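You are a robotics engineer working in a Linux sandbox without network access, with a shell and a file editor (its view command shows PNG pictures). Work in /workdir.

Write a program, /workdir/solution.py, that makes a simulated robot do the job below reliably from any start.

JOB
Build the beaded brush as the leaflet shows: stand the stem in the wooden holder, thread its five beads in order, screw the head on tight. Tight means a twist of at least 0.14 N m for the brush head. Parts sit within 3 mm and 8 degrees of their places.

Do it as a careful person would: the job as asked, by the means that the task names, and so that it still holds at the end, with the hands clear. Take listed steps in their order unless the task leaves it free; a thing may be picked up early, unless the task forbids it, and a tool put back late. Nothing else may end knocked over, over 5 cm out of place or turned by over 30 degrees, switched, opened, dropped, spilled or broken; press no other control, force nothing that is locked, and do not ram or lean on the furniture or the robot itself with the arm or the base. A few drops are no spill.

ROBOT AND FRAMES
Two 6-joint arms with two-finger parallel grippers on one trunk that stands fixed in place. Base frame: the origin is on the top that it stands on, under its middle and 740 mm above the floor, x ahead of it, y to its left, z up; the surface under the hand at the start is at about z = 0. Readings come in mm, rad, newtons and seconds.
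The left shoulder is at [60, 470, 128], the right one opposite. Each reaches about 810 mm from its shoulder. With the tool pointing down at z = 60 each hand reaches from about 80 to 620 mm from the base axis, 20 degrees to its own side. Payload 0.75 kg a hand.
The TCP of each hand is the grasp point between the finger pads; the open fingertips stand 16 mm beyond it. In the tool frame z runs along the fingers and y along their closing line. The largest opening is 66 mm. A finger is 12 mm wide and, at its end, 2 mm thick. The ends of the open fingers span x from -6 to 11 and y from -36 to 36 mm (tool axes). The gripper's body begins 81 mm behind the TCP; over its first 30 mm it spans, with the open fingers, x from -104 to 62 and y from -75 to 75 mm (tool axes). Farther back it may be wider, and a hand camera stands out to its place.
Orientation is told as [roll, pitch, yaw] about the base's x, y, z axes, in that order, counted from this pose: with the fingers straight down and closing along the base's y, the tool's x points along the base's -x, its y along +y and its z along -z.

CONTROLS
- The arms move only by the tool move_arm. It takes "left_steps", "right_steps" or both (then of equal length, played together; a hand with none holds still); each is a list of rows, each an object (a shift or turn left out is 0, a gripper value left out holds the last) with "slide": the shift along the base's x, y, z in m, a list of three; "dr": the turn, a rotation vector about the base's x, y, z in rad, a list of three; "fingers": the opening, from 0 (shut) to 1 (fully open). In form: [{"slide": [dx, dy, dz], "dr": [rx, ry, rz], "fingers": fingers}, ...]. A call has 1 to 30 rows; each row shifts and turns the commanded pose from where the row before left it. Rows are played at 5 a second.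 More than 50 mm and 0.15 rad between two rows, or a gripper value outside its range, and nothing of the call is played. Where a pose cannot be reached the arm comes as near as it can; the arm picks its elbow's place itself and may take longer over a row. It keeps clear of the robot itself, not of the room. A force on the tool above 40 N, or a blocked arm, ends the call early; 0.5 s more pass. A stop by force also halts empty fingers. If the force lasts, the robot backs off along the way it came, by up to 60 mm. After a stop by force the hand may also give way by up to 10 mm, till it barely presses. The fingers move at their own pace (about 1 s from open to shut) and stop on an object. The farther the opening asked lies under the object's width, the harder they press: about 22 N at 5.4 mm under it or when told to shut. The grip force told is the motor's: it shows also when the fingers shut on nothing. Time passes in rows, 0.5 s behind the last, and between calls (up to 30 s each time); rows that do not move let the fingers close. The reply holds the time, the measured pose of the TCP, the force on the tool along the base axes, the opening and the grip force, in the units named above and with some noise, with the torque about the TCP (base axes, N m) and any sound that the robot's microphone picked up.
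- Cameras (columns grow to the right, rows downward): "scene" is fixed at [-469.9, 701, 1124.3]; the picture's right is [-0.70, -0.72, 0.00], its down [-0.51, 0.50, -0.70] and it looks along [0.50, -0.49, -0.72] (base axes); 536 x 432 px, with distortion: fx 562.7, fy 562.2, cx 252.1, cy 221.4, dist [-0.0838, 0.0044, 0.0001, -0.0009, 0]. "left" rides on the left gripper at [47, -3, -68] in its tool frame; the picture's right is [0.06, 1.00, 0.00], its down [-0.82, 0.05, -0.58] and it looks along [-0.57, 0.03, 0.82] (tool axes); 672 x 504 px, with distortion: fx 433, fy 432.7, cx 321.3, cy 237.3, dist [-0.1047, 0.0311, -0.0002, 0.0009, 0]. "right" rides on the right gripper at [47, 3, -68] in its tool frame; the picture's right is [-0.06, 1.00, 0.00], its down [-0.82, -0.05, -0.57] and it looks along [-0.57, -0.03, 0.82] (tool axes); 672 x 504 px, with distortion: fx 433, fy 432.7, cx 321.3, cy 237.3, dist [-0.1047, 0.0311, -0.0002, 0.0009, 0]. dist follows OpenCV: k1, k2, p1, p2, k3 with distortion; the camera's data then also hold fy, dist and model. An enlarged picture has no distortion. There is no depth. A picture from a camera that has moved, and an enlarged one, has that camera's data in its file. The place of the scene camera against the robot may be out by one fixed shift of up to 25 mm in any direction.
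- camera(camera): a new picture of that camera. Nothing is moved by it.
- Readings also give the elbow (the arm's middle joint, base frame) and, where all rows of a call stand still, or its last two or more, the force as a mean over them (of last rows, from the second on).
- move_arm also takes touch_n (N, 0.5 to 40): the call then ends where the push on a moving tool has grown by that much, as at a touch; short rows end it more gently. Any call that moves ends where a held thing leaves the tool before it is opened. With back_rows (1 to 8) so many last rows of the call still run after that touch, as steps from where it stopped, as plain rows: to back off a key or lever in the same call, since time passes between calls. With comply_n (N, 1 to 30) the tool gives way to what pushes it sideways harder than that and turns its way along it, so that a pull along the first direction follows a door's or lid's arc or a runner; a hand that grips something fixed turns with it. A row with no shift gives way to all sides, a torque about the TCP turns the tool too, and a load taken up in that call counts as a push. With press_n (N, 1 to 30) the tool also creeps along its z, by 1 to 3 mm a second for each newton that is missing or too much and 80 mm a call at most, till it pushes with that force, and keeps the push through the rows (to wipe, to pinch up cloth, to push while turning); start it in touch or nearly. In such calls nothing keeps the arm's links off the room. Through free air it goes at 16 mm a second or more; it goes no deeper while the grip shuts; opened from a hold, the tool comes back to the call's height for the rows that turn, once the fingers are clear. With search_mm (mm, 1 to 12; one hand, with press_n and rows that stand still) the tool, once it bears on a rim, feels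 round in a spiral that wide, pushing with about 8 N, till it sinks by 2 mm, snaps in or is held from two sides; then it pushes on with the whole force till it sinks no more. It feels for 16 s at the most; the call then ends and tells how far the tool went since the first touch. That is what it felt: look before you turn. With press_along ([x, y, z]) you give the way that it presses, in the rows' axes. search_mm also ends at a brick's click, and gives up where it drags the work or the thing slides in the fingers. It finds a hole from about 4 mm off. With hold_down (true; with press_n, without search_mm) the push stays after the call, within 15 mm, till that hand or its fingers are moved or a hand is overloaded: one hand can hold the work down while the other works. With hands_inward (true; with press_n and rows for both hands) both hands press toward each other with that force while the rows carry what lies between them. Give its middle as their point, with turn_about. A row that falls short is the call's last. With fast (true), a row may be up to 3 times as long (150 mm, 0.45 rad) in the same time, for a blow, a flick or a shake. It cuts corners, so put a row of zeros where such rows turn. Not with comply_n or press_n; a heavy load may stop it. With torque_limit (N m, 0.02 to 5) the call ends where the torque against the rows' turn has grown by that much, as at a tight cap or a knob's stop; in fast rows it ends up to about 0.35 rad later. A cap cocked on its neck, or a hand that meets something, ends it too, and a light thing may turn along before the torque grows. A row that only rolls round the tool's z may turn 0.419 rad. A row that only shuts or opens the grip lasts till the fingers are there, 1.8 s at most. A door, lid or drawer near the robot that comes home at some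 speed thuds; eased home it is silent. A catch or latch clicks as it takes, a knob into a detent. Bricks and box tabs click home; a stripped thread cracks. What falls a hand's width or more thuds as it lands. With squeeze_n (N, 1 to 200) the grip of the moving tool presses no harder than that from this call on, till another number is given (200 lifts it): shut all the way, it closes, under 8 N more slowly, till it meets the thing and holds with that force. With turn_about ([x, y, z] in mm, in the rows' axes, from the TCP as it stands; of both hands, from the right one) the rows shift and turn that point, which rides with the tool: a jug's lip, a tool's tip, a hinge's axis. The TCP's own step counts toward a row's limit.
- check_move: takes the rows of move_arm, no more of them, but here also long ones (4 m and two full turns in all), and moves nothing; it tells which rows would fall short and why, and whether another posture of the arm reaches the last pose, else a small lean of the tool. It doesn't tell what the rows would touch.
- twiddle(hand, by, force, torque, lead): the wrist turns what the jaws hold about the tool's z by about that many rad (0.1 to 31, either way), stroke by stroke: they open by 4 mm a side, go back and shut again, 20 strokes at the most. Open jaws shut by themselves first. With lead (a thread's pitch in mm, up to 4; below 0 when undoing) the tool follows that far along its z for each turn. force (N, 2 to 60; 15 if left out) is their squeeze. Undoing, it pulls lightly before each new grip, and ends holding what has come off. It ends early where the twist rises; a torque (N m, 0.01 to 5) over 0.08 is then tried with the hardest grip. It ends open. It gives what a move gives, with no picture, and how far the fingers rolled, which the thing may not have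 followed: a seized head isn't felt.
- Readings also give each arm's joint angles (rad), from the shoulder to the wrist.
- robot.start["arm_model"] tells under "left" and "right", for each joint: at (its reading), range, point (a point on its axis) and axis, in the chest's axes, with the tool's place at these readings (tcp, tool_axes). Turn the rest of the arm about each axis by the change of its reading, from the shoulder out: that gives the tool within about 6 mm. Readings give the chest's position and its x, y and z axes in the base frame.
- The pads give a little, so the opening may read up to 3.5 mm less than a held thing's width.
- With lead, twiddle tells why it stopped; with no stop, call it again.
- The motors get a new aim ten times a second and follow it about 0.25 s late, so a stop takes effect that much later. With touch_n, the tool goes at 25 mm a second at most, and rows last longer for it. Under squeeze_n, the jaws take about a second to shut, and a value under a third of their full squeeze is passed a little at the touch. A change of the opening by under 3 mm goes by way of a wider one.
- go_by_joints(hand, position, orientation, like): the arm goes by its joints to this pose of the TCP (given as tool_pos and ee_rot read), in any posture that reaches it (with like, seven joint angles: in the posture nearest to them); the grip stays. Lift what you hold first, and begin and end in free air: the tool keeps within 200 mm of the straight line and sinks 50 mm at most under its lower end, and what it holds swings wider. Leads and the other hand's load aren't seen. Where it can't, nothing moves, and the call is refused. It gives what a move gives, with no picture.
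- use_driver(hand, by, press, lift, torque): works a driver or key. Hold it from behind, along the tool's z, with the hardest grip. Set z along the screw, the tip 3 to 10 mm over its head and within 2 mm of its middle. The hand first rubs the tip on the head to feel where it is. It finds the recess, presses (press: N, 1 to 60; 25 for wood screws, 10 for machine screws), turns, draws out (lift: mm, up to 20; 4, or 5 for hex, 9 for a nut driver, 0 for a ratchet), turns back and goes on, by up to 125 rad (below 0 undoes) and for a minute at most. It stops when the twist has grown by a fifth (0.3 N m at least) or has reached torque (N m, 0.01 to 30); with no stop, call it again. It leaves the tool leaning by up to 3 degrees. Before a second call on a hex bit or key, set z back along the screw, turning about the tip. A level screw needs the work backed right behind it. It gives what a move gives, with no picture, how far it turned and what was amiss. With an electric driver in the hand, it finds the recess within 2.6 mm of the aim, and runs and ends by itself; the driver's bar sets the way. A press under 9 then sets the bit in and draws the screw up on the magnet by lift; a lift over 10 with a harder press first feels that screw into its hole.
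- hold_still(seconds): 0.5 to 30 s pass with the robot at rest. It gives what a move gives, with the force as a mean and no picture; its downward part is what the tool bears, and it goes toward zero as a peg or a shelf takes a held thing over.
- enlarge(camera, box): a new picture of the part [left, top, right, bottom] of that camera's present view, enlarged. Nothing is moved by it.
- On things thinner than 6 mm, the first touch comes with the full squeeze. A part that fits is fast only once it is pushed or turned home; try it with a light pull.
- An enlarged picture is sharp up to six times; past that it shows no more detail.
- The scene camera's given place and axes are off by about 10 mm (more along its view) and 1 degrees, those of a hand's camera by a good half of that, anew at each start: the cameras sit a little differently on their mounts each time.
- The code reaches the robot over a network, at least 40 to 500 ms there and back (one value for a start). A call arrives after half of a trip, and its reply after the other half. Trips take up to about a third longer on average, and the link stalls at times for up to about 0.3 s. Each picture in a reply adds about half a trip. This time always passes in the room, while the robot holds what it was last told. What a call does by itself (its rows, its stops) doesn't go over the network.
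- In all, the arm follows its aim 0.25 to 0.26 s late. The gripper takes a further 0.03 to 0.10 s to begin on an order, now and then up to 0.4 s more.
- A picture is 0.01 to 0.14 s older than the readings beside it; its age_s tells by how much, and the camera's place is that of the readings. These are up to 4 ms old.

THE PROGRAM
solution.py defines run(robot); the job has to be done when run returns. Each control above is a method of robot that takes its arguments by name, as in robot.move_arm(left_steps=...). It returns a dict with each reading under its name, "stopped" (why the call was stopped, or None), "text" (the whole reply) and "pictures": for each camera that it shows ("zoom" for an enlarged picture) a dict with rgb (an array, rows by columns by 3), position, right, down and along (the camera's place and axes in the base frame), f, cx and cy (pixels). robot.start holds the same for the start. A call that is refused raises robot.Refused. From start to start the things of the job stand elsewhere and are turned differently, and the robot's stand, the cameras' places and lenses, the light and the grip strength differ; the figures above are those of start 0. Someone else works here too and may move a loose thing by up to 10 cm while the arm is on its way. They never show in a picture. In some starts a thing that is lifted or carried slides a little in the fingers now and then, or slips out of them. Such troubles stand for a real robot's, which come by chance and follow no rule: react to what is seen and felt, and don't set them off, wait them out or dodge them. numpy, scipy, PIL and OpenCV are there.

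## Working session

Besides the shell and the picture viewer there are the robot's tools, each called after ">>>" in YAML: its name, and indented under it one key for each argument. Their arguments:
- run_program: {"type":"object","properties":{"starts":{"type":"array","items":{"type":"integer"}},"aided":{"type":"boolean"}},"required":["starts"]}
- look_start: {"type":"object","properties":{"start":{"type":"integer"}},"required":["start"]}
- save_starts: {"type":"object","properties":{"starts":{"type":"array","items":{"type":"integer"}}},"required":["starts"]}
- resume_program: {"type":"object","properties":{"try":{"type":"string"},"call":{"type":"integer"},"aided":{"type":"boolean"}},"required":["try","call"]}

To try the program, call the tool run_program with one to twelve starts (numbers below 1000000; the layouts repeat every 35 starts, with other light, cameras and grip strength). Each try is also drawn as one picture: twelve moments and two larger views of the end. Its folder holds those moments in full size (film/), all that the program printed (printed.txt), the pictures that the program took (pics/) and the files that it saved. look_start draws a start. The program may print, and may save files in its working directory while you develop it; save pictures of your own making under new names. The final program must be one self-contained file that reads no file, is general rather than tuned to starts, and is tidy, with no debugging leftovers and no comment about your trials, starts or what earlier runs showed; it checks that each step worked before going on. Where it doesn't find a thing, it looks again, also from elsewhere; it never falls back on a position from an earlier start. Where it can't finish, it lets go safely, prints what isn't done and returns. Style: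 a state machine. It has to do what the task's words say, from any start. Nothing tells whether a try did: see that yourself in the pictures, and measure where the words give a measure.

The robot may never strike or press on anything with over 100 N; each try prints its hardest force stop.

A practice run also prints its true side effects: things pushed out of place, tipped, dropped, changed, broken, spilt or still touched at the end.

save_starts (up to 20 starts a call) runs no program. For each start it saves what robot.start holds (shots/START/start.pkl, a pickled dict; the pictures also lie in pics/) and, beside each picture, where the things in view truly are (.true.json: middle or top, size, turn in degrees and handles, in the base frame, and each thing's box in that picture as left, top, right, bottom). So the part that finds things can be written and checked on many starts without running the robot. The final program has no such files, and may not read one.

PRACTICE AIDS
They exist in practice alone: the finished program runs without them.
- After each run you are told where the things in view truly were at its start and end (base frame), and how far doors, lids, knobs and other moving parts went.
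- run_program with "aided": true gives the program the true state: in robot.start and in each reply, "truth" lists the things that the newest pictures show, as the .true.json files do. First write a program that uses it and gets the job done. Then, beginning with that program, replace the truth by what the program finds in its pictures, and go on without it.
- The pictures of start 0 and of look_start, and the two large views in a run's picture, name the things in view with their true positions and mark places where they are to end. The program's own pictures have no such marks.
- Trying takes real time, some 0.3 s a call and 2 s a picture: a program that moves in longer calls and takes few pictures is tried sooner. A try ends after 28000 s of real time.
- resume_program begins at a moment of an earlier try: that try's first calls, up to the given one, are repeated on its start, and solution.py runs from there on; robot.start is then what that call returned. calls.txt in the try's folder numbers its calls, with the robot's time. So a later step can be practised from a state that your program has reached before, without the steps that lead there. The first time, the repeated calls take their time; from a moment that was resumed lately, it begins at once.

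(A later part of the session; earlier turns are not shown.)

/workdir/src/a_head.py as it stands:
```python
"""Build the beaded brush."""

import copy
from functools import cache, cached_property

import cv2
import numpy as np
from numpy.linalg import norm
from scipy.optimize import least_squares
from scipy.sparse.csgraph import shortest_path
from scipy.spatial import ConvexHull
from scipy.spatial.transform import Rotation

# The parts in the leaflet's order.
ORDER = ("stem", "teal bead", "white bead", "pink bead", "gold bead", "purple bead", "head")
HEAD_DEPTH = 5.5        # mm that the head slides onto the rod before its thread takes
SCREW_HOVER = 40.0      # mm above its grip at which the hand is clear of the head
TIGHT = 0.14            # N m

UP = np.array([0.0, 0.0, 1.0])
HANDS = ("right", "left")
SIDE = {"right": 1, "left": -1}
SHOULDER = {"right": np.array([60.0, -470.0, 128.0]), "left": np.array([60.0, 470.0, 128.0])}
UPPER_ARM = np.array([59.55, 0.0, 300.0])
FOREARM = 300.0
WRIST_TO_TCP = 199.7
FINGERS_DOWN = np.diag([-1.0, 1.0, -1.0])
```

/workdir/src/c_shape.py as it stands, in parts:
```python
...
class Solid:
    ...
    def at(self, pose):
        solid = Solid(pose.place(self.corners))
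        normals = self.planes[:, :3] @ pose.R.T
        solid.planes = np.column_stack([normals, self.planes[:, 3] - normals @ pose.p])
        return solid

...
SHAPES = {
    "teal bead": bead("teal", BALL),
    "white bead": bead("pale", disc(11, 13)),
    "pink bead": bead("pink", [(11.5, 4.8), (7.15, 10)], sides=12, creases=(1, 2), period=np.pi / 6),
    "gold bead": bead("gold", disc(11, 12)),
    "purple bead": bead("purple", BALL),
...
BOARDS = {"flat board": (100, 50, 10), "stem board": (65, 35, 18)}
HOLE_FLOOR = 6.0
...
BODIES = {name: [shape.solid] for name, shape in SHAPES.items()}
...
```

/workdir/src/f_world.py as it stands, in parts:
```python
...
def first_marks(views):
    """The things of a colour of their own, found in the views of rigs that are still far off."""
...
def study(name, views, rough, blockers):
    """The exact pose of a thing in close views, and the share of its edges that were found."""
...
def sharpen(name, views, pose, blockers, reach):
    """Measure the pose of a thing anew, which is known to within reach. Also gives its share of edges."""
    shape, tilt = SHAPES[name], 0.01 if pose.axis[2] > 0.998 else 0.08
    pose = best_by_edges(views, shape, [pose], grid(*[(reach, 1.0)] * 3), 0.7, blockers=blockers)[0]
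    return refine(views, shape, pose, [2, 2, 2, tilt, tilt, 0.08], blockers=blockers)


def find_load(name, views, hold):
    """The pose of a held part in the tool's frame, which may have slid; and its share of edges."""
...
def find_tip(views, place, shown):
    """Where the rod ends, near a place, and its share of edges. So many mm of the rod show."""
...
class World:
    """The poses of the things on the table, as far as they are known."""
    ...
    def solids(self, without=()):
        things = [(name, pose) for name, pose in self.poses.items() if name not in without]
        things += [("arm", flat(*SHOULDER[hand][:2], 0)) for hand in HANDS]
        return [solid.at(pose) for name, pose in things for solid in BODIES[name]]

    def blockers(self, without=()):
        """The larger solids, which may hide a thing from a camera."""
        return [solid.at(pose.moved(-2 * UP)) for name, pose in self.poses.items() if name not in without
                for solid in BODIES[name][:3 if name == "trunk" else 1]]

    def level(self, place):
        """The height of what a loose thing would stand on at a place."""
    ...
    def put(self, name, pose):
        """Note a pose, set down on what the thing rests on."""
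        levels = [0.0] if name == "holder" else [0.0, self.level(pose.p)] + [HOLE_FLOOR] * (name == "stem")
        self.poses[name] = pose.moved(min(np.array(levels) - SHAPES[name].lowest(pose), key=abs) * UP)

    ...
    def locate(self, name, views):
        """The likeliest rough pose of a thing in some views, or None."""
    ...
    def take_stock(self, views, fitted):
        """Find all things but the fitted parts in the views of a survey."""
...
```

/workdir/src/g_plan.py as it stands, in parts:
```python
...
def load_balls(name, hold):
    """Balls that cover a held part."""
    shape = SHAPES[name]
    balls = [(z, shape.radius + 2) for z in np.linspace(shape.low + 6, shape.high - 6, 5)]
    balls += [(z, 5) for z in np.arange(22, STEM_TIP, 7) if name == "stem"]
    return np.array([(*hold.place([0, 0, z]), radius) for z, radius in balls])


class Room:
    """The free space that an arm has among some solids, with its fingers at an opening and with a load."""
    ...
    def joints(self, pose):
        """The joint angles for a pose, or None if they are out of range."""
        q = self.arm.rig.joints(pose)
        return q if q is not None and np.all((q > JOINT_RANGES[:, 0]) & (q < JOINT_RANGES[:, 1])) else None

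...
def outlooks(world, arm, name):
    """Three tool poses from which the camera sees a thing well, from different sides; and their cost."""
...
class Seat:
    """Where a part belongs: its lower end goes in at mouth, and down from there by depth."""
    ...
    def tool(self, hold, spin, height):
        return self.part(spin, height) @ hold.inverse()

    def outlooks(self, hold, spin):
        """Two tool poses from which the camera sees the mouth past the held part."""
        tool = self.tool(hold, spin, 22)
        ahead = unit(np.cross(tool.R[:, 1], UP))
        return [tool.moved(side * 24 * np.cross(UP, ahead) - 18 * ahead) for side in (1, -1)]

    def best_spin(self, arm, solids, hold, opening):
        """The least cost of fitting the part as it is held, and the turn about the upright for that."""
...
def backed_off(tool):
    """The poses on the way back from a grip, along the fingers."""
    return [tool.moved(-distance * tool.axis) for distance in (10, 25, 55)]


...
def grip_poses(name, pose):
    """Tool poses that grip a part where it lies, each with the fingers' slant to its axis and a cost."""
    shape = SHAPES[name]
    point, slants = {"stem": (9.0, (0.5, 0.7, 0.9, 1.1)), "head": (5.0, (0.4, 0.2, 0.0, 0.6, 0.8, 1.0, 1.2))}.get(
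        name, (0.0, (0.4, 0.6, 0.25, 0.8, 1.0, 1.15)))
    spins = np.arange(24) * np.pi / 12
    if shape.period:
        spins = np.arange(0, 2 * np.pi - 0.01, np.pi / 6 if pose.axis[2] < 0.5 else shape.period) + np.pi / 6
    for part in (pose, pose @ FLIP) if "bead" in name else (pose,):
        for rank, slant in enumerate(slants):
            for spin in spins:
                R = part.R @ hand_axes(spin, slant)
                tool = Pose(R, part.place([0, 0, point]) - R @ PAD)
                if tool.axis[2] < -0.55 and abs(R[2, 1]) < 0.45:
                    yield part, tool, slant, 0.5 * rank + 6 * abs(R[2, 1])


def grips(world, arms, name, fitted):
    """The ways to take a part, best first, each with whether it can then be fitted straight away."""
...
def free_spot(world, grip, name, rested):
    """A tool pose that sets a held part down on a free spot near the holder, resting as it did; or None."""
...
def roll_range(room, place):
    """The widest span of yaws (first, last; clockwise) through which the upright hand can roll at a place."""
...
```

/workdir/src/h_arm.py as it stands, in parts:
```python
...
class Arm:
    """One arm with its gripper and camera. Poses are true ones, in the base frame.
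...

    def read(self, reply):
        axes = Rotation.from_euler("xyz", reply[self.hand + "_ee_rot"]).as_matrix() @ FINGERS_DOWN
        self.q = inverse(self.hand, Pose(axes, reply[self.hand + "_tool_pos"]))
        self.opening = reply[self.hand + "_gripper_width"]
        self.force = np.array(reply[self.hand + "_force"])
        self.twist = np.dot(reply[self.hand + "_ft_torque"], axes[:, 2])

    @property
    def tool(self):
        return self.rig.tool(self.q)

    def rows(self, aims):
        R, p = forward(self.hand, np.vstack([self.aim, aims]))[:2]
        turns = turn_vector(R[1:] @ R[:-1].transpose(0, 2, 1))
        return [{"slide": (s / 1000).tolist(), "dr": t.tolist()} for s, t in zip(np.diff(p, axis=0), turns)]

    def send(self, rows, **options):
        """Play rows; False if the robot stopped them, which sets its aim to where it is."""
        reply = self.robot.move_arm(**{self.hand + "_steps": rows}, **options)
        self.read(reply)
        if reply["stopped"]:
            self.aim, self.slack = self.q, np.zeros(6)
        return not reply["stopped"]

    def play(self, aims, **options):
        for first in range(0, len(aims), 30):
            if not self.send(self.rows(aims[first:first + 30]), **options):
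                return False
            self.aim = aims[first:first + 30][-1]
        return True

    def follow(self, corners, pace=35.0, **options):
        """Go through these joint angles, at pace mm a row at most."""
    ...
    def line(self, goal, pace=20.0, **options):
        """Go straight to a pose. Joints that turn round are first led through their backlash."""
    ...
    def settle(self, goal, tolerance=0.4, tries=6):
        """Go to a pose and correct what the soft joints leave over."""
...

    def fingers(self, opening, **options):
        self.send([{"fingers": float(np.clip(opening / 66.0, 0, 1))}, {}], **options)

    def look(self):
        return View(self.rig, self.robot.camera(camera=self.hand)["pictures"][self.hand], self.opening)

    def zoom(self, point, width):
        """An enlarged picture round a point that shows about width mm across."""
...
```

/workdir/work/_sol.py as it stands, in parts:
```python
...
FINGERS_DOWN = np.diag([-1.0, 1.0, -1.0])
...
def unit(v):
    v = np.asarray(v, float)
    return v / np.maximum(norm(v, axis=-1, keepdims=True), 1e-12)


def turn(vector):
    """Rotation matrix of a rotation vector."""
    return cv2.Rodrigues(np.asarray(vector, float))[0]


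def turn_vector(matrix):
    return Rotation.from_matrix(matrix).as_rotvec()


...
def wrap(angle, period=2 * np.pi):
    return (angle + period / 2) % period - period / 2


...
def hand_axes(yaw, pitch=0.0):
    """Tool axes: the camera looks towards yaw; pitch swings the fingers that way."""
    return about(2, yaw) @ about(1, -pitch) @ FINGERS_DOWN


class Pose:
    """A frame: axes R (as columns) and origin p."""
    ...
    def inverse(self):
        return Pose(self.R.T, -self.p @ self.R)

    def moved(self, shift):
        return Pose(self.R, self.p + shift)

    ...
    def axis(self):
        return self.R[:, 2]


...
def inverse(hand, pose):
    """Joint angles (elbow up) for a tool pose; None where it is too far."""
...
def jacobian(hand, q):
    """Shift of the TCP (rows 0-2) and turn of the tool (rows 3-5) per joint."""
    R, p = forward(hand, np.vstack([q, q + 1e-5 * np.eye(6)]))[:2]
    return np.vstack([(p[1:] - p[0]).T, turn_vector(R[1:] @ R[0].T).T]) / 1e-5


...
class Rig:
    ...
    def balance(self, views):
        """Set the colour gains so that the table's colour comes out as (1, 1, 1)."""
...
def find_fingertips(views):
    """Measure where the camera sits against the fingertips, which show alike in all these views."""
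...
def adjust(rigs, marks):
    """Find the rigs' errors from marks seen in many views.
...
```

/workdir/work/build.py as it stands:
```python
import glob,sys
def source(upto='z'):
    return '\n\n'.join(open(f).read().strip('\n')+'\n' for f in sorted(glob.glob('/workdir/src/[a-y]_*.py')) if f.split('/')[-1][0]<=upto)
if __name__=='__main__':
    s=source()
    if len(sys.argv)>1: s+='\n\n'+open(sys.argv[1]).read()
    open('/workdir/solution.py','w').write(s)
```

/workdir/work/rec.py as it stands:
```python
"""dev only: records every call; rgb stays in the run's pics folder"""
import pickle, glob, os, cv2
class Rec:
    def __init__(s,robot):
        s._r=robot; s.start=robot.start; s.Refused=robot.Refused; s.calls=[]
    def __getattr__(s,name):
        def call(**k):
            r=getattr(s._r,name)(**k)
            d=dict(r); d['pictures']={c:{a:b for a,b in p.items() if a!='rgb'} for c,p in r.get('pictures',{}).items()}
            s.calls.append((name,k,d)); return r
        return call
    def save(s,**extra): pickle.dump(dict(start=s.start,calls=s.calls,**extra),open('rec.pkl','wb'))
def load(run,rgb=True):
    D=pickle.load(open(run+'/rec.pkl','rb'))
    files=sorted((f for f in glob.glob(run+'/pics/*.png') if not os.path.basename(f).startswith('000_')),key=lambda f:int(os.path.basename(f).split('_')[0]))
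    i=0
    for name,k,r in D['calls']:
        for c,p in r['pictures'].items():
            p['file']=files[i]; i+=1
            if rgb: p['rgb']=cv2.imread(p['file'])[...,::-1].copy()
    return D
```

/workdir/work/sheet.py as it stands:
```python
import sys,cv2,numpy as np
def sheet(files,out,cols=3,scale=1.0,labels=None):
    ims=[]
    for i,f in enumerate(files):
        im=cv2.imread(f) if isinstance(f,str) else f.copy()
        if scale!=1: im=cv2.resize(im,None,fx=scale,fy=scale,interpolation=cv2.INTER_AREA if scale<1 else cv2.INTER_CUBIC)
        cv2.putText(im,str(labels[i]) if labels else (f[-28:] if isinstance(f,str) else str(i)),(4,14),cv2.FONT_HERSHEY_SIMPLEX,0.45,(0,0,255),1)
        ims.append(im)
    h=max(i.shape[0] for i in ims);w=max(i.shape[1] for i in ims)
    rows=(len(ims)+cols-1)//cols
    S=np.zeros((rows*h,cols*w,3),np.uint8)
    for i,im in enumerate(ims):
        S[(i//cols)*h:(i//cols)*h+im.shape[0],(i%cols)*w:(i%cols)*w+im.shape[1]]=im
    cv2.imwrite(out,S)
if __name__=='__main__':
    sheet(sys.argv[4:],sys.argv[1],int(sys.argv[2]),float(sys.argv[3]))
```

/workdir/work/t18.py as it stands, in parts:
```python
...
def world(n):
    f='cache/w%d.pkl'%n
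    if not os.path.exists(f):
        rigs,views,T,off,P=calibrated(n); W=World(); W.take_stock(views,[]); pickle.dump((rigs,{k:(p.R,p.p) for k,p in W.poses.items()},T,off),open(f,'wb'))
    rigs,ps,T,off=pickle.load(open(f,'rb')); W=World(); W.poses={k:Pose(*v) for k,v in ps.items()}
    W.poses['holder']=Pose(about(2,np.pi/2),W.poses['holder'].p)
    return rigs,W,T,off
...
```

```bash
cd /workdir; python3 - <<'EOF'
p='/workdir/src/f_world.py'; s=open(p).read()
s=s.replace('''        levels = [0.0] if name == "holder" else [0.0, self.level(pose.p)] + [HOLE_FLOOR] * (name == "stem")
        self.poses''','''        level = 0.0 if name == "holder" else self.level(pose.p)
        levels = HOLE_FLOOR if name == "stem" and level == BOARDS["stem board"][2] else 0.0, level
        self.poses''')
open(p,'w').write(s)
p='/workdir/src/g_plan.py'; s=open(p).read()
s=s.replace('''    point, slants = {"stem": (9.0, (0.5, 0.7, 0.9, 1.1)), "head": (5.0, (0.4, 0.2, 0.0, 0.6, 0.8, 1.0, 1.2))}.get(
        name, (0.0, (0.4, 0.6, 0.25, 0.8, 1.0, 1.15)))
''','''    point = {"stem": 9.0, "head": 5.0}.get(name, 0.0)
    slants = (0.5, 0.7, 0.9) if name == "stem" else (0.4, 0.6, 0.25, 0.8, 0.0)
    slants += (1.0, 1.2, 1.4, 1.6, 1.85, 2.1)
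''')
open(p,'w').write(s)
p='/workdir/src/h_arm.py'; s=open(p).read()
s=s.replace('''    def fingers(self, opening, **options):
        self.send([{"fingers": float(np.clip(opening / 66.0, 0, 1))}, {}], **options)
''','''    def can_follow(self, corners):
        """Whether the robot itself finds the way through these joint angles in reach."""
        ends = [self.aim, *corners]
        aims = np.vstack([np.linspace(a, b, 30 // len(corners) + 1)[1:] for a, b in zip(ends, ends[1:])])
        return "fall short" not in self.robot.check_move(**{self.hand + "_steps": self.rows(aims)})["text"]

    def lower(self, goal, entry):
        """Lower the tool plumb to a pose, with most care round the height entry. False at a touch."""
        pushes, waits = [], 0
        for _ in range(60):
            off = self.tool.p - goal.p
            if off[2] < 0.4:
                return True
            above, step = self.tool.p[2] - entry, 2.0
            if above < -9 and off[2] > 10:
                step = 7.0
            elif 0.5 < above < 3.5 and norm(off[:2]) > 0.7 and waits < 4:
                step, waits = 0.0, waits + 1
            if not self.line(goal.moved(max(off[2] - step, 0) * UP)):
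                break
            if len(pushes) > 1 and self.force[2] > np.median(pushes) + 6:
                break
            pushes.append(self.force[2])
        return False

    def roll(self, angle, step=0.13, **options):
        """Turn the last joint alone, clockwise as seen along the fingers."""
        turns = np.linspace(0, SIDE[self.hand] * angle, int(abs(angle) / step) + 2)[1:]
        return self.play(self.aim + turns[:, None] * np.eye(6)[5], **options)

    def fingers(self, opening):
        self.send([{"fingers": float(np.clip(opening / 66.0, 0, 1))}, {}])
''')
open(p,'w').write(s)
EOF
cat > src/i_job.py <<'EOF'
# --------------------------------------------------------------------------
# The job
# --------------------------------------------------------------------------

# Tool poses (x, y, z, yaw, pitch) of the right arm; the left arm's are their mirror images.
PARKED = (220, -470, 290, 0.0, 0.0)
SURVEY = [(170, -430, 270, 0.25, -0.1), (130, -350, 290, 0.7, 0.05), (120, -380, 270, 1.75, -0.1),
          (260, -330, 280, 2.4, 0.0), (290, -180, 290, 2.6, 0.05), (200, -170, 300, 1.5, -0.3),
          (130, -130, 270, 0.1, 0.25), (250, -250, 280, 1.1, 0.3)]


class Setback(Exception):
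    """A step did not work."""


def station(arm, x, y, z, yaw, pitch):
    return Pose(hand_axes(SIDE[arm.hand] * yaw, pitch), [x, SIDE[arm.hand] * y, z])


class Job:
    """A state machine: each state is a method that returns the next one."""

    def __init__(self, robot):
        self.robot, self.world = robot, World()
        self.arms = [Arm(robot, hand) for hand in HANDS]
        self.arm = self.arms[0]
        self.fitted = []
        self.tries = Counter()
        self.grip = self.seat = self.spin = self.rested = None
        self.direct = self.carrying = self.tight = False
        self.turned = 0.0

    def run(self):
        state = self.begin
        while state:
            try:
                state = state()
            except (Setback, self.robot.Refused) as setback:
                print(f"{self.part}: {setback}")
                if state == self.finish:
                    break
                state = self.recover if self.again("setback", 12) else self.finish
        missing = [f"the {name} is not fitted" for name in ORDER if name not in self.fitted]
        missing += ["the head is not tight"] * (not self.tight)
        print("Not done: " + ", ".join(missing) + "." if missing else "The brush is built.")

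    @property
    def part(self):
        return ORDER[min(len(self.fitted), len(ORDER) - 1)]

    def again(self, what, most):
        """Count a try with the present part; False once there have been too many."""
        self.tries[self.part, what] += 1
        return self.tries[self.part, what] <= most

    # Moves

    def room(self, without=()):
        if self.carrying:
            return Room(self.arm, self.world.solids([self.part, *without]), self.arm.opening,
                        load_balls(self.part, self.grip.hold))
        return Room(self.arm, self.world.solids(without), self.arm.opening)

    def must(self, done):
        """Check that a move came to its end, and that a carried part is still there."""
        if self.carrying and not self.arm.holds:
            raise Setback("it left the fingers")
        if not done:
            raise Setback("the arm was stopped")

    def travel(self, goal):
        """Take the arm to a pose by a free way."""
        route = self.room().route(goal)
        if not route or not self.arm.can_follow(route):
            raise Setback("no free way")
        for corner in route:
            self.must(self.arm.follow([corner]))

    def use(self, arm):
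        """Go on with an arm; the other one is parked first."""
        if arm is not self.arm:
            self.park()
            self.arm = arm

    def park(self):
        self.travel(station(self.arm, *PARKED))

    def views_from(self, poses, point, width):
        """Enlarged pictures of a point from some poses, which lie near the hand."""
        views = []
        for pose in poses:
            self.must(self.arm.line(pose))
            views.append(self.arm.zoom(point, width))
        return views

    def examine(self, name):
        """Look at a thing from three sides and note its pose; False if it is not there."""
        for _ in range(3):
            expected = self.world.poses[name].p
            arm, (poses, cost) = min(((arm, outlooks(self.world, arm, name)) for arm in self.arms),
                                     key=lambda option: option[1][1] + 0.01 * norm(SHOULDER[option[0].hand] - expected))
            if not poses:
                raise Setback(f"no hand can look at the {name}")
            self.use(arm)
            arm.fingers(66)
            views = []
            for pose in poses:
                self.travel(pose)
                views.append(arm.look())
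            rough = self.world.locate(name, views)
            if not rough:
                return False
            pose, share = study(name, views, rough, self.world.blockers([name]))
            self.world.put(name, pose)
            if norm(pose.p - expected) < 20:
                return share > 0.3
        return False

    def sight_load(self):
        """Measure how the part lies in the fingers."""
        grip, size = self.grip, SHAPES[self.part].high
        view = self.arm.zoom((self.arm.tool @ grip.hold).p, 30 + 2.5 * size)
        hold, share = find_load(self.part, [view.place(Pose(np.eye(3), np.zeros(3)))], grip.hold)
        if share > 0.3:
            grip.hold = hold

    # States

    def begin(self):
        """Rise and park, then calibrate both arms by a first survey."""
        for self.arm in self.arms:
            x, y, _ = self.arm.tool.p
            self.must(self.arm.line(Pose(self.arm.tool.R, [min(x, 280), y, PARKED[2]]), pace=35))
            self.must(self.arm.follow([self.arm.rig.joints(station(self.arm, *PARKED))]))
        views = []
        for self.arm in self.arms:
            own = []
            for pose in SURVEY:
                self.must(self.arm.follow([self.arm.rig.joints(station(self.arm, *pose))]))
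                own.append(self.arm.look())
            self.must(self.arm.follow([self.arm.rig.joints(station(self.arm, *PARKED))]))
            self.arm.rig.balance(own)
            find_fingertips(own)
            views += [view.place() for view in own]
        adjust([arm.rig for arm in self.arms], first_marks(views))
        self.world.take_stock([view.place() for view in views], self.fitted)
        return self.find_holder

    def survey(self):
        """Look over the whole table again."""
        views = []
        for arm in sorted(self.arms, key=lambda arm: arm is not self.arm):
            self.use(arm)
            arm.fingers(66)
            for pose in SURVEY[::-1]:
                self.travel(station(arm, *pose))
                views.append(arm.look())
        self.world.take_stock(views, self.fitted)
        return self.inspect if self.seat else self.find_holder

    def search(self):
        print(f"{self.part}: looking for it again")
        return self.survey if self.again("search", 5) else self.finish

    def find_holder(self):
        if "holder" in self.world.poses and self.examine("holder"):
            self.seat = Seat(self.part, self.world.poses["holder"])
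            return self.inspect
        self.world.poses.pop("holder", None)
        return self.search

    def inspect(self):
        """Find how the next part lies."""
        if self.part not in self.world.poses or not self.examine(self.part):
            return self.search
        return self.plan

    def plan(self):
        """Choose an arm and a grip, and go there."""
        for self.grip, self.direct in grips(self.world, self.arms, self.part, self.fitted)[:40:3]:
            arm = self.grip.arm
            self.use(arm)
            room, hover = Room(arm, self.world.solids(), self.grip.opening), backed_off(self.grip.tool)[-1]
            route = room.route(hover)
            if route and arm.can_follow([*route, room.joints(self.grip.tool)]):
                arm.fingers(self.grip.opening)
                self.travel(hover)
                return self.approach
        raise Setback("no grip is free")

    def approach(self):
        """Measure the part on the way in, and go round it."""
        grip, name = self.grip, self.part
        expected = self.world.poses[name]
        views = self.views_from(backed_off(grip.tool)[:0:-1], expected.p, 45 + 3 * SHAPES[name].high)
        pose, share = sharpen(name, views, grip.tool @ grip.hold, self.world.blockers([name]), 6)
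        if share < 0.3:
            self.must(self.arm.line(backed_off(grip.tool)[-1]))
            return self.inspect if self.again("approach", 4) else self.search
        goal = grip.tool.moved(pose.p - expected.p)
        self.must(self.arm.line(backed_off(goal)[0], pace=8))
        self.must(self.arm.line(goal.moved(-3 * goal.axis), pace=4))
        self.must(self.arm.settle(goal, 0.9, 4))
        self.rested = pose
        return self.grasp

    def grasp(self):
        """Shut the fingers on the part and lift it."""
        arm, grip = self.arm, self.grip
        grip.hold = arm.tool.inverse() @ self.rested
        grip.hold.p[1] = 0
        arm.fingers(0)
        if not arm.holds:
            raise Setback("the fingers missed it")
        self.carrying = True
        self.must(arm.line(arm.tool.moved(15 * UP), pace=5))
        self.must(arm.line(arm.tool.moved(20 * UP), pace=10))
        self.sight_load()
        return self.carry if self.direct else self.set_down

    def carry(self):
        """Bring the part to its seat."""
        self.seat = Seat(self.part, self.world.poses["holder"])
        cost, self.spin = self.seat.best_spin(self.arm, self.world.solids([self.part, *self.fitted]),
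                                              self.grip.hold, self.grip.opening)
        if cost == np.inf:
            return self.set_down
        self.travel(self.seat.outlooks(self.grip.hold, self.spin)[0])
        self.sight_load()
        return self.align

    def align(self):
        """Measure the socket or the rod's tip, in the posture in which the part will go in."""
        seat = self.seat
        poses = seat.outlooks(self.grip.hold, self.spin)
        if self.part == "stem":
            views = self.views_from(poses, seat.mouth, 110)
            held = [solid.at(self.arm.tool @ self.grip.hold) for solid in BODIES["stem"]]
            holder, share = sharpen("holder", views, seat.holder, held, 6)
            mouth = holder.place([0, 0, SHAPES["holder"].high])
            self.spin += wrap(np.arctan2(holder.R[1, 0], holder.R[0, 0]) - self.spin, np.pi / 3)
        else:
            mouth, share = find_tip(self.views_from(poses, seat.mouth - 4 * UP, 55), seat.mouth, seat.bare)
        if share < 0.3:
            raise Setback("its seat can't be made out")
        seat.mouth = mouth
        return self.insert

    def insert(self):
        """Lower the part into the socket or onto the rod, as far as it goes."""
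        arm, seat = self.arm, self.seat
        self.must(arm.line(seat.tool(self.grip.hold, self.spin, 17), pace=10))
        self.sight_load()
        hold = self.grip.hold
        self.must(arm.settle(seat.tool(hold, self.spin, 9), 0.8, 3))
        entry = seat.tool(hold, self.spin, 0).p[2]
        end = 1.0 if "bead" in self.part else -4.0
        arm.lower(seat.tool(hold, self.spin, end - seat.depth), entry)
        self.must(True)
        if entry - arm.tool.p[2] > min(seat.depth - 2.7, 11):
            return self.release
        self.must(arm.line(seat.tool(hold, self.spin, 22), pace=8))
        print(f"{self.part}: it did not go in")
        return self.carry if self.again("insert", 3) else self.set_down

    def release(self):
        """Let go, back off, and see that the part sits where it belongs."""
        arm, seat, name = self.arm, self.seat, self.part
        arm.fingers(self.grip.opening)
        self.carrying = False
        self.world.poses[name] = Seat(name, seat.holder).part(self.spin, -seat.depth)
        expected = seat.part(self.spin, -seat.depth)
        views = self.views_from(backed_off(arm.tool)[1:], expected.p, 45 + 3 * SHAPES[name].high)
        pose, share = sharpen(name, views, expected, [], 4)
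        if share < 0.3 or norm(pose.p - expected.p) > 4:
            print(f"{name}: it is not seen on its seat")
            return self.search
        self.fitted.append(name)
        return self.reach_head if name == "head" else self.inspect

    def set_down(self):
        """Put the part on a free spot, to take it anew from there."""
        arm, name = self.arm, self.part
        goal = free_spot(self.world, self.grip, name, self.rested)
        if not goal or not self.again("set down", 4):
            return self.finish
        self.travel(goal.moved(35 * UP))
        self.must(arm.line(goal.moved(10 * UP), pace=10))
        arm.lower(goal, goal.p[2] + 20)
        self.world.put(name, arm.tool @ self.grip.hold)
        arm.fingers(self.grip.opening)
        self.carrying = False
        self.must(arm.line(backed_off(arm.tool)[-1]))
        return self.inspect

    def reach_head(self):
        """Bring an upright hand round the head."""
        place = self.world.poses["head"].p + 17.5 * UP
        spans = [(roll_range(Room(arm, self.world.solids(["head"]), 44), place), arm) for arm in self.arms]
        spans = [(span, arm) for span, arm in spans if span]
        if not spans:
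            raise Setback("no hand can turn it")
        self.span, arm = min(spans, key=lambda option: norm(SHOULDER[option[1].hand] - place))
        self.use(arm)
        arm.fingers(50)
        self.axis = Pose(hand_axes(np.mean(self.span)), place)
        back = -unit(np.cross(UP, self.axis.R[:, 1]))
        poses = [self.axis.moved(SCREW_HOVER * UP + 35 * back), self.axis.moved(5 * UP + 30 * back)]
        self.travel(poses[0])
        views = self.views_from(poses, self.world.poses["head"].p, 120)
        head, share = sharpen("head", views, self.world.poses["head"], [], 6)
        if share < 0.3:
            raise Setback("it can't be made out on the rod")
        self.axis.p = head.place([0, 0, 17.5])
        self.must(arm.line(self.axis, pace=8))
        return self.stroke

    def stroke(self):
        """Take a new grip and turn the head till the wrist is at its end or the twist rises."""
        arm = self.arm
        arm.fingers(44)
        start = Pose(hand_axes(self.span[0]), self.axis.p)
        self.must(arm.roll(SIDE[arm.hand] * (arm.rig.joints(start)[5] - arm.q[5])))
        self.must(arm.settle(start, 0.8, 4))
        arm.fingers(0)
        if not arm.holds:
            raise Setback("it is not between the fingers")
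        self.left = self.span[0] - self.span[1]
        before = arm.q[5]
        free = arm.roll(self.left, 0.1, torque_limit=0.08)
        self.left -= abs(arm.q[5] - before)
        self.turned += abs(arm.q[5] - before)
        if not free:
            return self.tighten
        if self.turned > 16 * np.pi:
            raise Setback("its thread does not take")
        return self.stroke

    def tighten(self):
        """Turn on in small steps till the twist is well over what counts as tight."""
        arm = self.arm
        for _ in range(int(min(self.left, 1.2) / 0.03)):
            arm.roll(0.03)
            if -arm.twist > TIGHT + 0.15:
                self.tight = True
                return self.finish
        return self.stroke if self.again("tighten", 8) else self.finish

    def recover(self):
        """After a setback: go on with a part that is still held, else let go, rise and look again."""
        arm = self.arm
        arm.fingers(0 if self.carrying else max(arm.opening, 40))
        self.carrying = self.carrying and arm.holds
        if self.carrying:
            return self.carry if self.again("carry", 3) else self.set_down
        arm.line(arm.tool.moved(-30 * arm.tool.axis), pace=10)
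        return self.reach_head if "head" in self.fitted else self.search

    def finish(self):
        """Let go and take the hand clear."""
        self.arm.fingers(50)
        self.carrying = False
        self.arm.line(self.arm.tool.moved(-SCREW_HOVER * self.arm.tool.axis), pace=10)
        self.park()


def run(robot):
    Job(robot).run()
EOF
python3 - <<'EOF'
p='/workdir/src/a_head.py'; s=open(p).read()
s=s.replace("import copy\n","import copy\nfrom collections import Counter\n")
open(p,'w').write(s)
p='/workdir/src/h_arm.py'; s=open(p).read()
s=s.replace('''    def rows(self, aims):''','''    @property
    def holds(self):
        """Whether the shut fingers have one of the parts between them."""
        return 9 < self.opening < 33

    def rows(self, aims):''')
open(p,'w').write(s)
EOF
cat > work/dev.py <<'EOF'
# ---- dev wrapper ----
import sys,time as _time,traceback; sys.path.insert(0,'/workdir/work')
from rec import Rec
np.set_printoptions(suppress=True,precision=1,linewidth=200)
_TN={'head':'brush head','stem':'brush stem'}
_LOG=[]; _print=print
def _log(*a): _LOG.append(' '.join(str(x) for x in a))
def print(*a): _log('PRINT',*a); _print(*a)
def _truth(robot,name):
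    for n,k,r in robot.calls[::-1]:
        if r['pictures']:
            for t in r.get('truth',[]):
                if t['name']==_TN.get(name,name): return '%s tilt %s yaw %s'%(t['centre'],t.get('tilt'),t.get('yaw'))
            return '-'
def _spy(fname,fmt):
    f=globals()[fname]
    def g(*a,**k):
        r=f(*a,**k); _log('   ',fname,fmt(r,*a)); return r
    globals()[fname]=g
_tilt=lambda p:np.degrees(np.arccos(np.clip(p.axis[2],-1,1)))
_spy('study',lambda r,n,v,rough,b:'%s %s tilt %.0f yaw %.0f share %.2f'%(n,r[0].p,_tilt(r[0]),np.degrees(np.arctan2(r[0].R[1,0],r[0].R[0,0])),r[1]))
_spy('sharpen',lambda r,n,v,p,*a:'%s d%s tilt %.0f share %.2f'%(n,r[0].p-p.p,_tilt(r[0]),r[1]))
_spy('find_load',lambda r,n,v,h:'d%s turn %s share %.2f'%(r[0].p-h.p,np.degrees(turn_vector(r[0].R@h.R.T)),r[1]))
_spy('find_tip',lambda r,v,p,s:'d%s share %.2f'%(r[0]-p,r[1]))
def _state(name):
    f=getattr(Job,name)
    def g(self):
        _log('%s [%s %s] call %d t %.0f'%(name.upper(),self.part,self.arm.hand,len(self.robot.calls),_time.process_time()))
        part=self.part
        try: return f(self)
        finally:
            if name in('inspect','approach','insert','release','stroke','tighten','set_down','reach_head'): _log('    truth',_truth(self.robot,part),'open %.1f twist %.2f turned %.1f'%(self.arm.opening,self.arm.twist,self.turned))
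    setattr(Job,name,g)
for _n in 'begin survey search find_holder inspect plan approach grasp carry align insert release set_down reach_head stroke tighten recover finish'.split(): _state(_n)
_lower=Arm.lower
def _l(self,goal,entry):
    tr=[]; line=self.line
    def spy(*a,**k):
        r=line(*a,**k); d=self.tool.p-goal.p; tr.append('%.0f:%.1f/%.0f'%(self.tool.p[2]-entry,norm(d[:2]),self.force[2])); return r
    self.line=spy
    try: r=_lower(self,goal,entry)
    finally: del self.line
    _log('    lower',r,' '.join(tr)); return r
Arm.lower=_l
def run(robot):
    robot=Rec(robot)
    try: Job(robot).run()
    except Exception: _log(traceback.format_exc()); _print(traceback.format_exc()[-600:])
    finally: robot.save(); open('log.txt','w').write('\n'.join(_LOG)+'\n')
EOF
python3 work/build.py work/dev.py; python3 -c "import solution"
```

```text
(no output)
```

>>> run_program:
  starts: [15,5]
  aided: true

```text
start 15: the program ran to its end; ended at 696 s after 739 calls; force stops 0; side effects: none; picture: runs/019_start15/film.png
truly, at the start (base frame, mm): brush stem middle [123.0, -197.0, 68.0], turned -93.0 degrees; teal bead middle [108.0, 89.0, 9.0], turned 38.0 degrees; white bead middle [314.0, 1.0, 7.0], turned 8.0 degrees; pink bead middle [100.0, -8.0, 10.0], turned 68.0 degrees; gold bead middle [122.0, 42.0, 6.0], turned 2.0 degrees; purple bead middle [320.0, 143.0, 9.0], turned -147.0 degrees; brush head middle [175.0, -224.0, 35.0], turned -161.0 degrees; leaflet middle [465.0, -113.0, 133.0], turned -87.0 degrees; orange bead middle [245.0, 210.0, 19.0], turned -90.0 degrees; parts board middle [122.0, -227.0, 12.0], turned -93.0 degrees; black bead middle [195.0, 185.0, 17.0], turned -90.0 degrees; parts board middle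 [220.0, 160.0, 9.0], turned -90.0 degrees
truly, at the end (base frame, mm): brush stem middle [230.0, -50.0, 72.0], turned 30.0 degrees; teal bead middle [230.0, -50.0, 55.0], turned -10.0 degrees; white bead middle [230.0, -51.0, 70.0], turned -1.0 degrees; pink bead middle [230.0, -50.0, 87.0], turned 120.0 degrees; gold bead middle [230.0, -50.0, 103.0], turned 60.0 degrees; purple bead middle [230.0, -50.0, 118.0], turned 149.0 degrees; brush head middle [175.0, -224.0, 35.0], turned -161.0 degrees; orange bead middle [245.0, 210.0, 19.0], turned -90.0 degrees; parts board middle [122.0, -225.0, 12.0], turned -93.0 degrees; black bead middle [195.0, 185.0, 17.0], turned -90.0 degrees; parts board middle [220.0, 160.0, 9.0], turned -90.0 degrees
purple bead: it is not seen on its seat
purple bead: looking for it again
purple bead: looking for it again
purple bead: looking for it again
purple bead: looking for it again
purple bead: looking for it again
purple bead: looking for it again
Not done: the purple bead is not fitted, the head is not fitted, the head is not tight.

start 5: the program ran to its end; ended at 397 s after 325 calls; force stops 0; side effects: none; picture: runs/019_start5/film.png
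truly, at the start (base frame, mm): brush stem middle [268.0, -230.0, 68.0], turned -89.0 degrees; teal bead middle [226.0, -134.0, 9.0], turned -90.0 degrees; white bead middle [337.0, 55.0, 7.0], turned 116.0 degrees; pink bead middle [337.0, 114.0, 10.0], turned 62.0 degrees; gold bead middle [317.0, 177.0, 6.0], turned 35.0 degrees; purple bead middle [341.0, -17.0, 9.0], turned 175.0 degrees; brush head middle [167.0, -332.0, 35.0], turned 81.0 degrees; leaflet middle [477.0, -79.0, 133.0], turned -91.0 degrees; parts board middle [268.0, -260.0, 12.0], turned -89.0 degrees; parts board middle [220.0, 160.0, 9.0], turned -90.0 degrees; black bead middle [195.0, 185.0, 17.0], turned -90.0 degrees; orange bead middle [245.0, 210.0, 19.0], turned -90.0 degrees
truly, at the end (base frame, mm): brush stem middle [268.0, -230.0, 68.0], turned -89.0 degrees; teal bead middle [226.0, -134.0, 9.0], turned -90.0 degrees; white bead middle [337.0, 55.0, 7.0], turned 116.0 degrees; pink bead middle [337.0, 114.0, 10.0], turned 62.0 degrees; gold bead middle [317.0, 177.0, 6.0], turned 35.0 degrees; purple bead middle [341.0, -17.0, 9.0], turned 175.0 degrees; brush head middle [167.0, -332.0, 35.0], turned 81.0 degrees; parts board middle [268.0, -260.0, 12.0], turned -89.0 degrees; orange bead middle [245.0, 210.0, 19.0], turned -90.0 degrees; black bead middle [195.0, 185.0, 17.0], turned -90.0 degrees; parts board middle [220.0, 160.0, 9.0], turned -90.0 degrees
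stem: the arm was stopped
stem: looking for it again
stem: looking for it again
stem: looking for it again
stem: looking for it again
stem: looking for it again
stem: looking for it again
Not done: the stem is not fitted, the teal bead is not fitted, the white bead is not fitted, the pink bead is not fitted, the gold bead is not fitted, the purple bead is not fitted, the head is not fitted, the head is not tight.
```

```bash
cd /workdir; grep -v '^SURVEY\|^SEARCH\|PRINT' runs/019_start15/log.txt | grep -v '^[A-Z]* \[' | cut -c1-210; echo; head -20 runs/019_start5/log.txt | cut -c1-200; grep -i -m3 'stop' runs/019_start5/calls.txt | cut -c1-300
```

```text
FIND_HOLDER [stem left] call 38 t 6
    study holder [225.9 -51.7  12.3] tilt 0 yaw 90 share 0.41
    study stem [ 120.6 -199.8   23.6] tilt 0 yaw 28 share 0.41
    truth [123.0, -197.0, 68.0] tilt 0 yaw -93.0 open 66.1 twist -0.03 turned 0.0
    sharpen stem d[-1.2 -0.   0.4] tilt 1 share 0.28
    truth [123.0, -197.0, 68.0] tilt 0 yaw -93.0 open 39.1 twist -0.02 turned 0.0
    study stem [ 120.9 -199.8   23.5] tilt 0 yaw 27 share 0.40
    truth [123.0, -197.0, 68.0] tilt 0 yaw -93.0 open 66.1 twist -0.08 turned 0.0
    sharpen stem d[-1.4  0.   0.8] tilt 0 share 0.33
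    truth [123.0, -197.0, 68.0] tilt 0 yaw -93.0 open 39.1 twist 0.02 turned 0.0
    find_load d[-1.1 -0.2  1.5] turn [ 0.2 -1.6 -0.1] share 0.56
    find_load d[ 0.1 -0.   0.2] turn [-0.1  0.3  0. ] share 0.52
    sharpen holder d[ 0.3  0.  -0.1] tilt 0 share 0.44
    find_load d[ 0.  0. -0.] turn [-0.1 -0.   0. ] share 0.54
    lower False 9:0.6/-1 9:0.5/2 9:0.6/1 9:0.7/1 9:0.8/1 8:0.7/3 6:0.5/0 3:1.1/4 3:0.2/-1 1:0.3/4 -1:0.6/4 -3:0.2/5 -4:0.5/5 -7:0.2/4 -10:0.2/4 -12:0.6/6 -14:0.5/7 -14:0.5/4 -14:0.4/6 -14:0.6/17
    truth [230.0, -51.0, 94.0] tilt 3 yaw 31.0 open 16.7 twist 0.01 turned 0.0
    sharpen stem d[ 0.1 -0.1 -0.4] tilt 0 share 0.38
    truth [230.0, -50.0, 72.0] tilt 0 yaw 31.0 open 38.8 twist 0.02 turned 0.0
    study teal bead [104.4  90.1   7.8] tilt 0 yaw 151 share 0.39
    truth [108.0, 89.0, 9.0] tilt 0 yaw 38.0 open 66.1 twist 0.01 turned 0.0
    sharpen teal bead d[ 0.  -3.3  0.1] tilt 0 share 0.42
    truth [108.0, 89.0, 9.0] tilt 0 yaw 38.0 open 38.8 twist -0.12 turned 0.0
    find_load d[ 0.8 -0.  -1.2] turn [ 0.4 -0.3 -0.5] share 0.63
    find_load d[ 0.1  0.  -0.1] turn [ 0.   0.1 -0.5] share 0.62
    find_tip d[ 0.1 -0.6 -0. ] share 0.63
    find_load d[-0. -0.  0.] turn [-0.3  0.  -0.6] share 0.59
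    lower True 1:1.3/2 1:2.0/-0 1:1.2/-1 3:0.5/-4 2:0.4/3 2:0.1/2 1:0.8/4 -1:0.6/4 -4:0.3/4 -5:0.5/4 -7:1.4/2 -10:1.0/4 -18:0.6/5 -23:0.9/5 -30:0.7/6 -37:0.6/6 -43:1.2/5 -51:1.5/5 -58:1.3/5 -65:0.8/5 -72:0.6/6 
    truth [231.0, -52.0, 159.0] tilt 1 yaw -9.0 open 19.4 twist 0.02 turned 0.0
    sharpen teal bead d[-0.1  0.5 -0.8] tilt 0 share 0.51
    truth [230.0, -50.0, 55.0] tilt 0 yaw -10.0 open 39.5 twist -0.03 turned 0.0
    study white bead [310.4   2.2   5.7] tilt 0 yaw 86 share 0.45
    truth [314.0, 1.0, 7.0] tilt 0 yaw 8.0 open 66.1 twist 0.03 turned 0.0
    sharpen white bead d[-0.3  1.6  0.1] tilt 1 share 0.62
    truth [314.0, 1.0, 7.0] tilt 0 yaw 8.0 open 39.9 twist -0.01 turned 0.0
    find_load d[-1.6  0.1  1. ] turn [-0.1 -1.3 -0.1] share 0.59
    find_load d[ 0.2  0.  -0.2] turn [-0.2 -0.3  0. ] share 0.62
    find_tip d[0.8 5.3 0.9] share 0.59
    find_load d[0. 0. 0.] turn [-0.   0.1 -0.2] share 0.61
    lower True 6:0.9/4 5:0.4/5 3:0.7/3 2:0.1/-1 0:0.5/5 -3:0.3/5 -5:0.8/2 -5:0.9/2 -6:0.8/2 -8:1.1/5 -10:0.9/6 -16:1.2/6 -23:0.3/6 -30:0.4/5 -37:0.5/4 -44:0.7/5 -52:0.9/6 -58:0.6/4 -65:1.1/4 -67:0.8/4 -69:0.6/5
    truth [227.0, -52.0, 171.0] tilt 1 yaw 0.0 open 20.5 twist 0.11 turned 0.0
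    sharpen white bead d[ 0.  -0.4 -0.5] tilt 0 share 0.60
    truth [230.0, -50.0, 71.0] tilt 0 yaw -1.0 open 40.3 twist 0.03 turned 0.0
    study pink bead [96.7 -9.7 10. ] tilt 0 yaw -5 share 0.39
    truth [100.0, -8.0, 10.0] tilt 0 yaw 68.0 open 66.1 twist 0.01 turned 0.0
    sharpen pink bead d[1.2 3.6 0.9] tilt 0 share 0.42
    truth [100.0, -8.0, 10.0] tilt 0 yaw 68.0 open 40.3 twist 0.05 turned 0.0
    find_load d[0.3 0.1 0.3] turn [ 0.5 -0.7  0.1] share 0.63
    find_load d[ 0. -0.  0.] turn [-0.   0.1 -0. ] share 0.60
    find_tip d[1.  5.5 0.4] share 0.60
    find_load d[0. 0. 0.] turn [-0.  0.  0.] share 0.58
    lower True -1:2.0/4 -2:1.8/3 -6:1.5/2 -6:0.5/1 -6:0.8/0 -5:0.3/5 -8:1.2/1 -8:1.2/1 -7:0.9/1 -8:0.2/-2 -8:0.2/0 -10:0.2/3 -21:1.5/5 -27:0.6/5 -34:0.4/4 -41:0.9/5 -47:0.4/5 -51:1.3/5 -53:0.6/-2 -57:1.4/4
    truth [228.0, -51.0, 163.0] tilt 1 yaw 120.0 open 21.3 twist -0.00 turned 0.0
    sharpen pink bead d[-0.5  0.1  0.2] tilt 1 share 0.54
    truth [230.0, -50.0, 87.0] tilt 0 yaw 120.0 open 41.4 twist -0.07 turned 0.0
    study gold bead [118.2  42.3   4.9] tilt 0 yaw -27 share 0.36
    truth [122.0, 42.0, 6.0] tilt 0 yaw 2.0 open 66.1 twist -0.01 turned 0.0
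    sharpen gold bead d[ 0.4  0.4 -0.6] tilt 0 share 0.51
    truth [122.0, 42.0, 6.0] tilt 0 yaw 2.0 open 39.9 twist 0.02 turned 0.0
    find_load d[-1.2  0.2  0.4] turn [ 1.1 -1.4 -0.2] share 0.59
    find_load d[ 0.1 -0.1 -0. ] turn [-0.8 -0.6  0.1] share 0.53
    find_tip d[0.6 5.3 0.4] share 0.64
    find_load d[0. 0. 0.] turn [-0.3  0.1 -0.1] share 0.54
    lower True 6:0.7/4 1:0.6/3 -0:0.7/2 -3:0.7/4 -3:0.8/5 -4:0.6/-1 -5:0.4/1 -8:0.2/0 -8:1.6/4 -12:0.3/4 -18:1.2/6 -24:0.5/5 -32:0.7/6 -34:0.9/-2 -37:0.9/-4
    truth [227.0, -49.0, 156.0] tilt 2 yaw 60.0 open 20.5 twist -0.02 turned 0.0
    sharpen gold bead d[ 0.9 -0.9 -1.3] tilt 0 share 0.43
    truth [230.0, -50.0, 103.0] tilt 0 yaw 60.0 open 40.3 twist -0.01 turned 0.0
    study purple bead [315.1 145.1   7.1] tilt 0 yaw 170 share 0.41
    truth [320.0, 143.0, 9.0] tilt 0 yaw -147.0 open 66.1 twist 0.00 turned 0.0
    sharpen purple bead d[-0.4  0.5 -1.9] tilt 0 share 0.40
    truth [320.0, 143.0, 9.0] tilt 0 yaw -147.0 open 39.1 twist -0.08 turned 0.0
    find_load d[-2.5  0.1  0.5] turn [ 0.7 -0.3 -0.7] share 0.54
    find_load d[ 0.3  0.  -0.3] turn [-0.2 -0.1 -0.4] share 0.60
    find_tip d[ 0.7  5.5 -4. ] share 0.53
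    find_load d[ 0. -0. -0.] turn [-0.1  0.  -0.1] share 0.63
    lower False 5:1.2/5 3:0.5/4 -0:0.5/3 -1:0.4/3 -2:0.3/4 -3:0.4/3 -5:1.2/1 -8:1.1/5 -8:0.4/4 -9:0.3/5 -15:0.7/6 -19:0.2/4 -20:0.2/5 -21:1.5/11
    truth [229.0, -50.0, 162.0] tilt 1 yaw 148.0 open 19.4 twist 0.07 turned 0.0
    sharpen purple bead d[ 0.5 -0.2  4.1] tilt 0 share 0.47
    truth [230.0, -50.0, 118.0] tilt 0 yaw 149.0 open 39.1 twist -0.03 turned 0.0
    truth [230.0, -50.0, 118.0] tilt 0 yaw 149.0 open 66.1 twist 0.09 turned 0.0
    truth [230.0, -50.0, 118.0] tilt 0 yaw 149.0 open 66.1 twist -0.04 turned 0.0
    truth [230.0, -50.0, 118.0] tilt 0 yaw 149.0 open 66.1 twist 0.09 turned 0.0
    truth [230.0, -50.0, 118.0] tilt 0 yaw 149.0 open 66.1 twist -0.02 turned 0.0
    truth [230.0, -50.0, 118.0] tilt 0 yaw 149.0 open 66.1 twist 0.08 turned 0.0

BEGIN [stem right] call 0 t 0
PRINT stem: the arm was stopped
RECOVER [stem left] call 2 t 0
SEARCH [stem left] call 3 t 0
PRINT stem: looking for it again
SURVEY [stem left] call 3 t 0
FIND_HOLDER [stem right] call 55 t 7
    study holder [232.3 -47.2  10.4] tilt 0 yaw 90 share 0.23
SEARCH [stem right] call 65 t 8
PRINT stem: looking for it again
SURVEY [stem right] call 65 t 8
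FIND_HOLDER [stem left] call 117 t 14
    study holder [229.8 -51.5  14.7] tilt 1 yaw 90 share 0.22
SEARCH [stem right] call 129 t 15
PRINT stem: looking for it again
SURVEY [stem right] call 129 t 15
FIND_HOLDER [stem left] call 181 t 21
    study holder [230.5 -50.7  13.4] tilt 1 yaw 91 share 0.25
SEARCH [stem right] call 193 t 22
PRINT stem: looking for it again
```

```bash
cd /workdir/work; cat > hyst.py <<'EOF'
from S import *
def trace(run,hand):
    D=load(run,False); st=D['start']; C=Pose(FINGERS_DOWN,st[hand+'_tool_pos']); out=[]
    def meas(r): return Pose(Rotation.from_euler('xyz',r[hand+'_ee_rot']).as_matrix()@FINGERS_DOWN,r[hand+'_tool_pos'])
    for i,(n,k,r) in enumerate(D['calls']):
        if n!='move_arm' or hand+'_steps' not in k: continue
        path=[]
        for row in k[hand+'_steps']:
            C=Pose(turn(row.get('dr',[0,0,0]))@C.R,C.p+1000*np.array(row.get('slide',[0,0,0]))); path.append(inverse(hand,C))
        m=meas(r); q=inverse(hand,m)
        J=jacobian(hand,q); tau=J[:3].T@np.array(r[hand+'_force'])/1000+J[3:].T@np.array(r[hand+'_ft_torque'])
        out.append((i,path[-1],q,tau,bool(r['stopped']),r[hand+'_gripper_width'],r['time_s']))
        if r['stopped']: C=m
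    return out
if __name__=='__main__':
    np.set_printoptions(precision=1,formatter={'float':lambda x:'%6.1f'%x})
    o=trace(sys.argv[1],sys.argv[2]); a,b=int(sys.argv[3]),int(sys.argv[4])
    for p,e in zip(o,o[1:]):
        if a<=e[0]<=b: print(e[0],'dA',(e[1]-p[1]).clip(-.099,.099)[[0,1,2,4]]*1e3,'dq',(e[2]-p[2]).clip(-.099,.099)[[0,1,2,4]]*1e3,'A-q',(e[1]-e[2])*1e3,'tau',e[3][[0,1,2,4]]*[1,1,1,10])
EOF
grep 'INSERT\|RELEASE' ../runs/019_start15/log.txt | head -8; python3 hyst.py ../runs/019_start15 left 268 296
```

```text
INSERT [stem right] call 110 t 9
RELEASE [stem right] call 135 t 9
INSERT [teal bead right] call 179 t 12
RELEASE [teal bead right] call 212 t 12
INSERT [white bead left] call 254 t 14
RELEASE [white bead left] call 280 t 14
INSERT [pink bead left] call 325 t 18
RELEASE [pink bead left] call 350 t 18
268 dA [   2.0    1.2    5.0   -6.8] dq [  -0.2    0.9    8.1   -8.0] A-q [  -0.3    4.3   -0.2    5.6   -4.7   -2.4] tau [   0.1   -2.6   -2.3   -6.1]
269 dA [   0.8    1.9    4.1   -7.6] dq [   0.3    0.5    3.8   -6.3] A-q [   0.2    5.8    0.1    9.4   -6.0   -3.2] tau [  -0.1   -2.8   -2.5   -6.2]
270 dA [   0.4    5.2   15.3  -20.1] dq [   0.6    3.2   17.2  -23.2] A-q [   0.1    7.8   -1.9    3.1   -2.9   -5.3] tau [   0.1   -3.0   -2.7   -7.2]
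271 dA [  -0.5    6.3   12.9  -15.9] dq [  -0.4    8.4    9.8  -13.4] A-q [   0.0    5.7    1.2   -0.7   -5.5    1.6] tau [   0.1   -2.7   -2.5   -6.9]
272 dA [   0.5    3.1   19.2  -23.9] dq [  -0.2    4.2   17.5  -19.7] A-q [   0.7    4.7    2.9   -1.5   -9.6    6.2] tau [   0.3   -2.5   -2.1   -4.3]
273 dA [   0.5    4.8   17.2  -25.5] dq [  -0.2    7.6    9.2  -16.8] A-q [   1.4    1.8   10.8   -2.1  -18.3    8.4] tau [   0.1   -1.9   -2.0   -6.1]
274 dA [   0.7    2.5   20.8  -27.0] dq [  -1.1    0.2   25.8  -34.8] A-q [   3.1    4.2    5.9   -4.2  -10.5    4.6] tau [  -0.3   -2.5   -2.4   -6.7]
275 dA [   1.7    8.8    8.6  -12.1] dq [   1.1    6.4   17.2  -19.7] A-q [   3.8    6.5   -2.8   -4.0   -2.9    0.6] tau [  -0.2   -2.7   -2.5   -6.3]
276 dA [   0.6   10.6    6.7  -16.0] dq [  -0.4    9.4    6.7  -14.1] A-q [   4.8    7.7   -2.7   -3.1   -4.7    1.0] tau [  -0.4   -2.1   -2.1   -5.3]
277 dA [   1.0    8.0   11.4  -20.1] dq [   2.2   10.0    5.1  -15.1] A-q [   3.6    5.7    3.6   -4.6   -9.7    2.1] tau [  -0.3   -2.2   -1.7   -2.9]
278 dA [  -3.2   -2.9    8.4   -8.3] dq [   0.6   -0.2    7.0   -6.9] A-q [  -0.2    3.0    5.0   -3.7  -11.1    5.0] tau [  -0.0   -2.1   -2.0   -5.3]
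279 dA [  -1.8    4.3    4.6   -6.7] dq [  -1.2    4.1    1.3   -5.4] A-q [  -0.8    3.2    8.3   -0.7  -12.4    4.6] tau [   0.6   -2.7   -2.4   -6.0]
280 dA [   0.0    0.0    0.0    0.0] dq [  -0.2    0.2    0.0   -0.2] A-q [  -0.6    3.0    8.3   -0.8  -12.2    4.8] tau [  -0.2    0.5    0.5    2.4]
281 dA [  -0.5  -69.6    5.9   51.7] dq [  -0.6  -36.5   16.9   38.7] A-q [  -0.5  -30.1   -2.7   -4.3    0.8    7.6] tau [  -0.0    0.0   -3.9  -30.0]
283 dA [  -0.6  -76.8  -29.5   71.3] dq [  -3.8  -75.6  -17.8   66.4] A-q [   2.8  -31.3  -14.4   -5.6    5.7    8.7] tau [   0.5    3.1    1.9    0.9]
286 dA [ -99.0  -99.0   99.0   99.0] dq [ -99.0  -99.0   99.0   99.0] A-q [  -6.1  -26.6   33.9   -0.6   -7.9    3.3] tau [   0.2    0.1   -2.7  -18.9]
```

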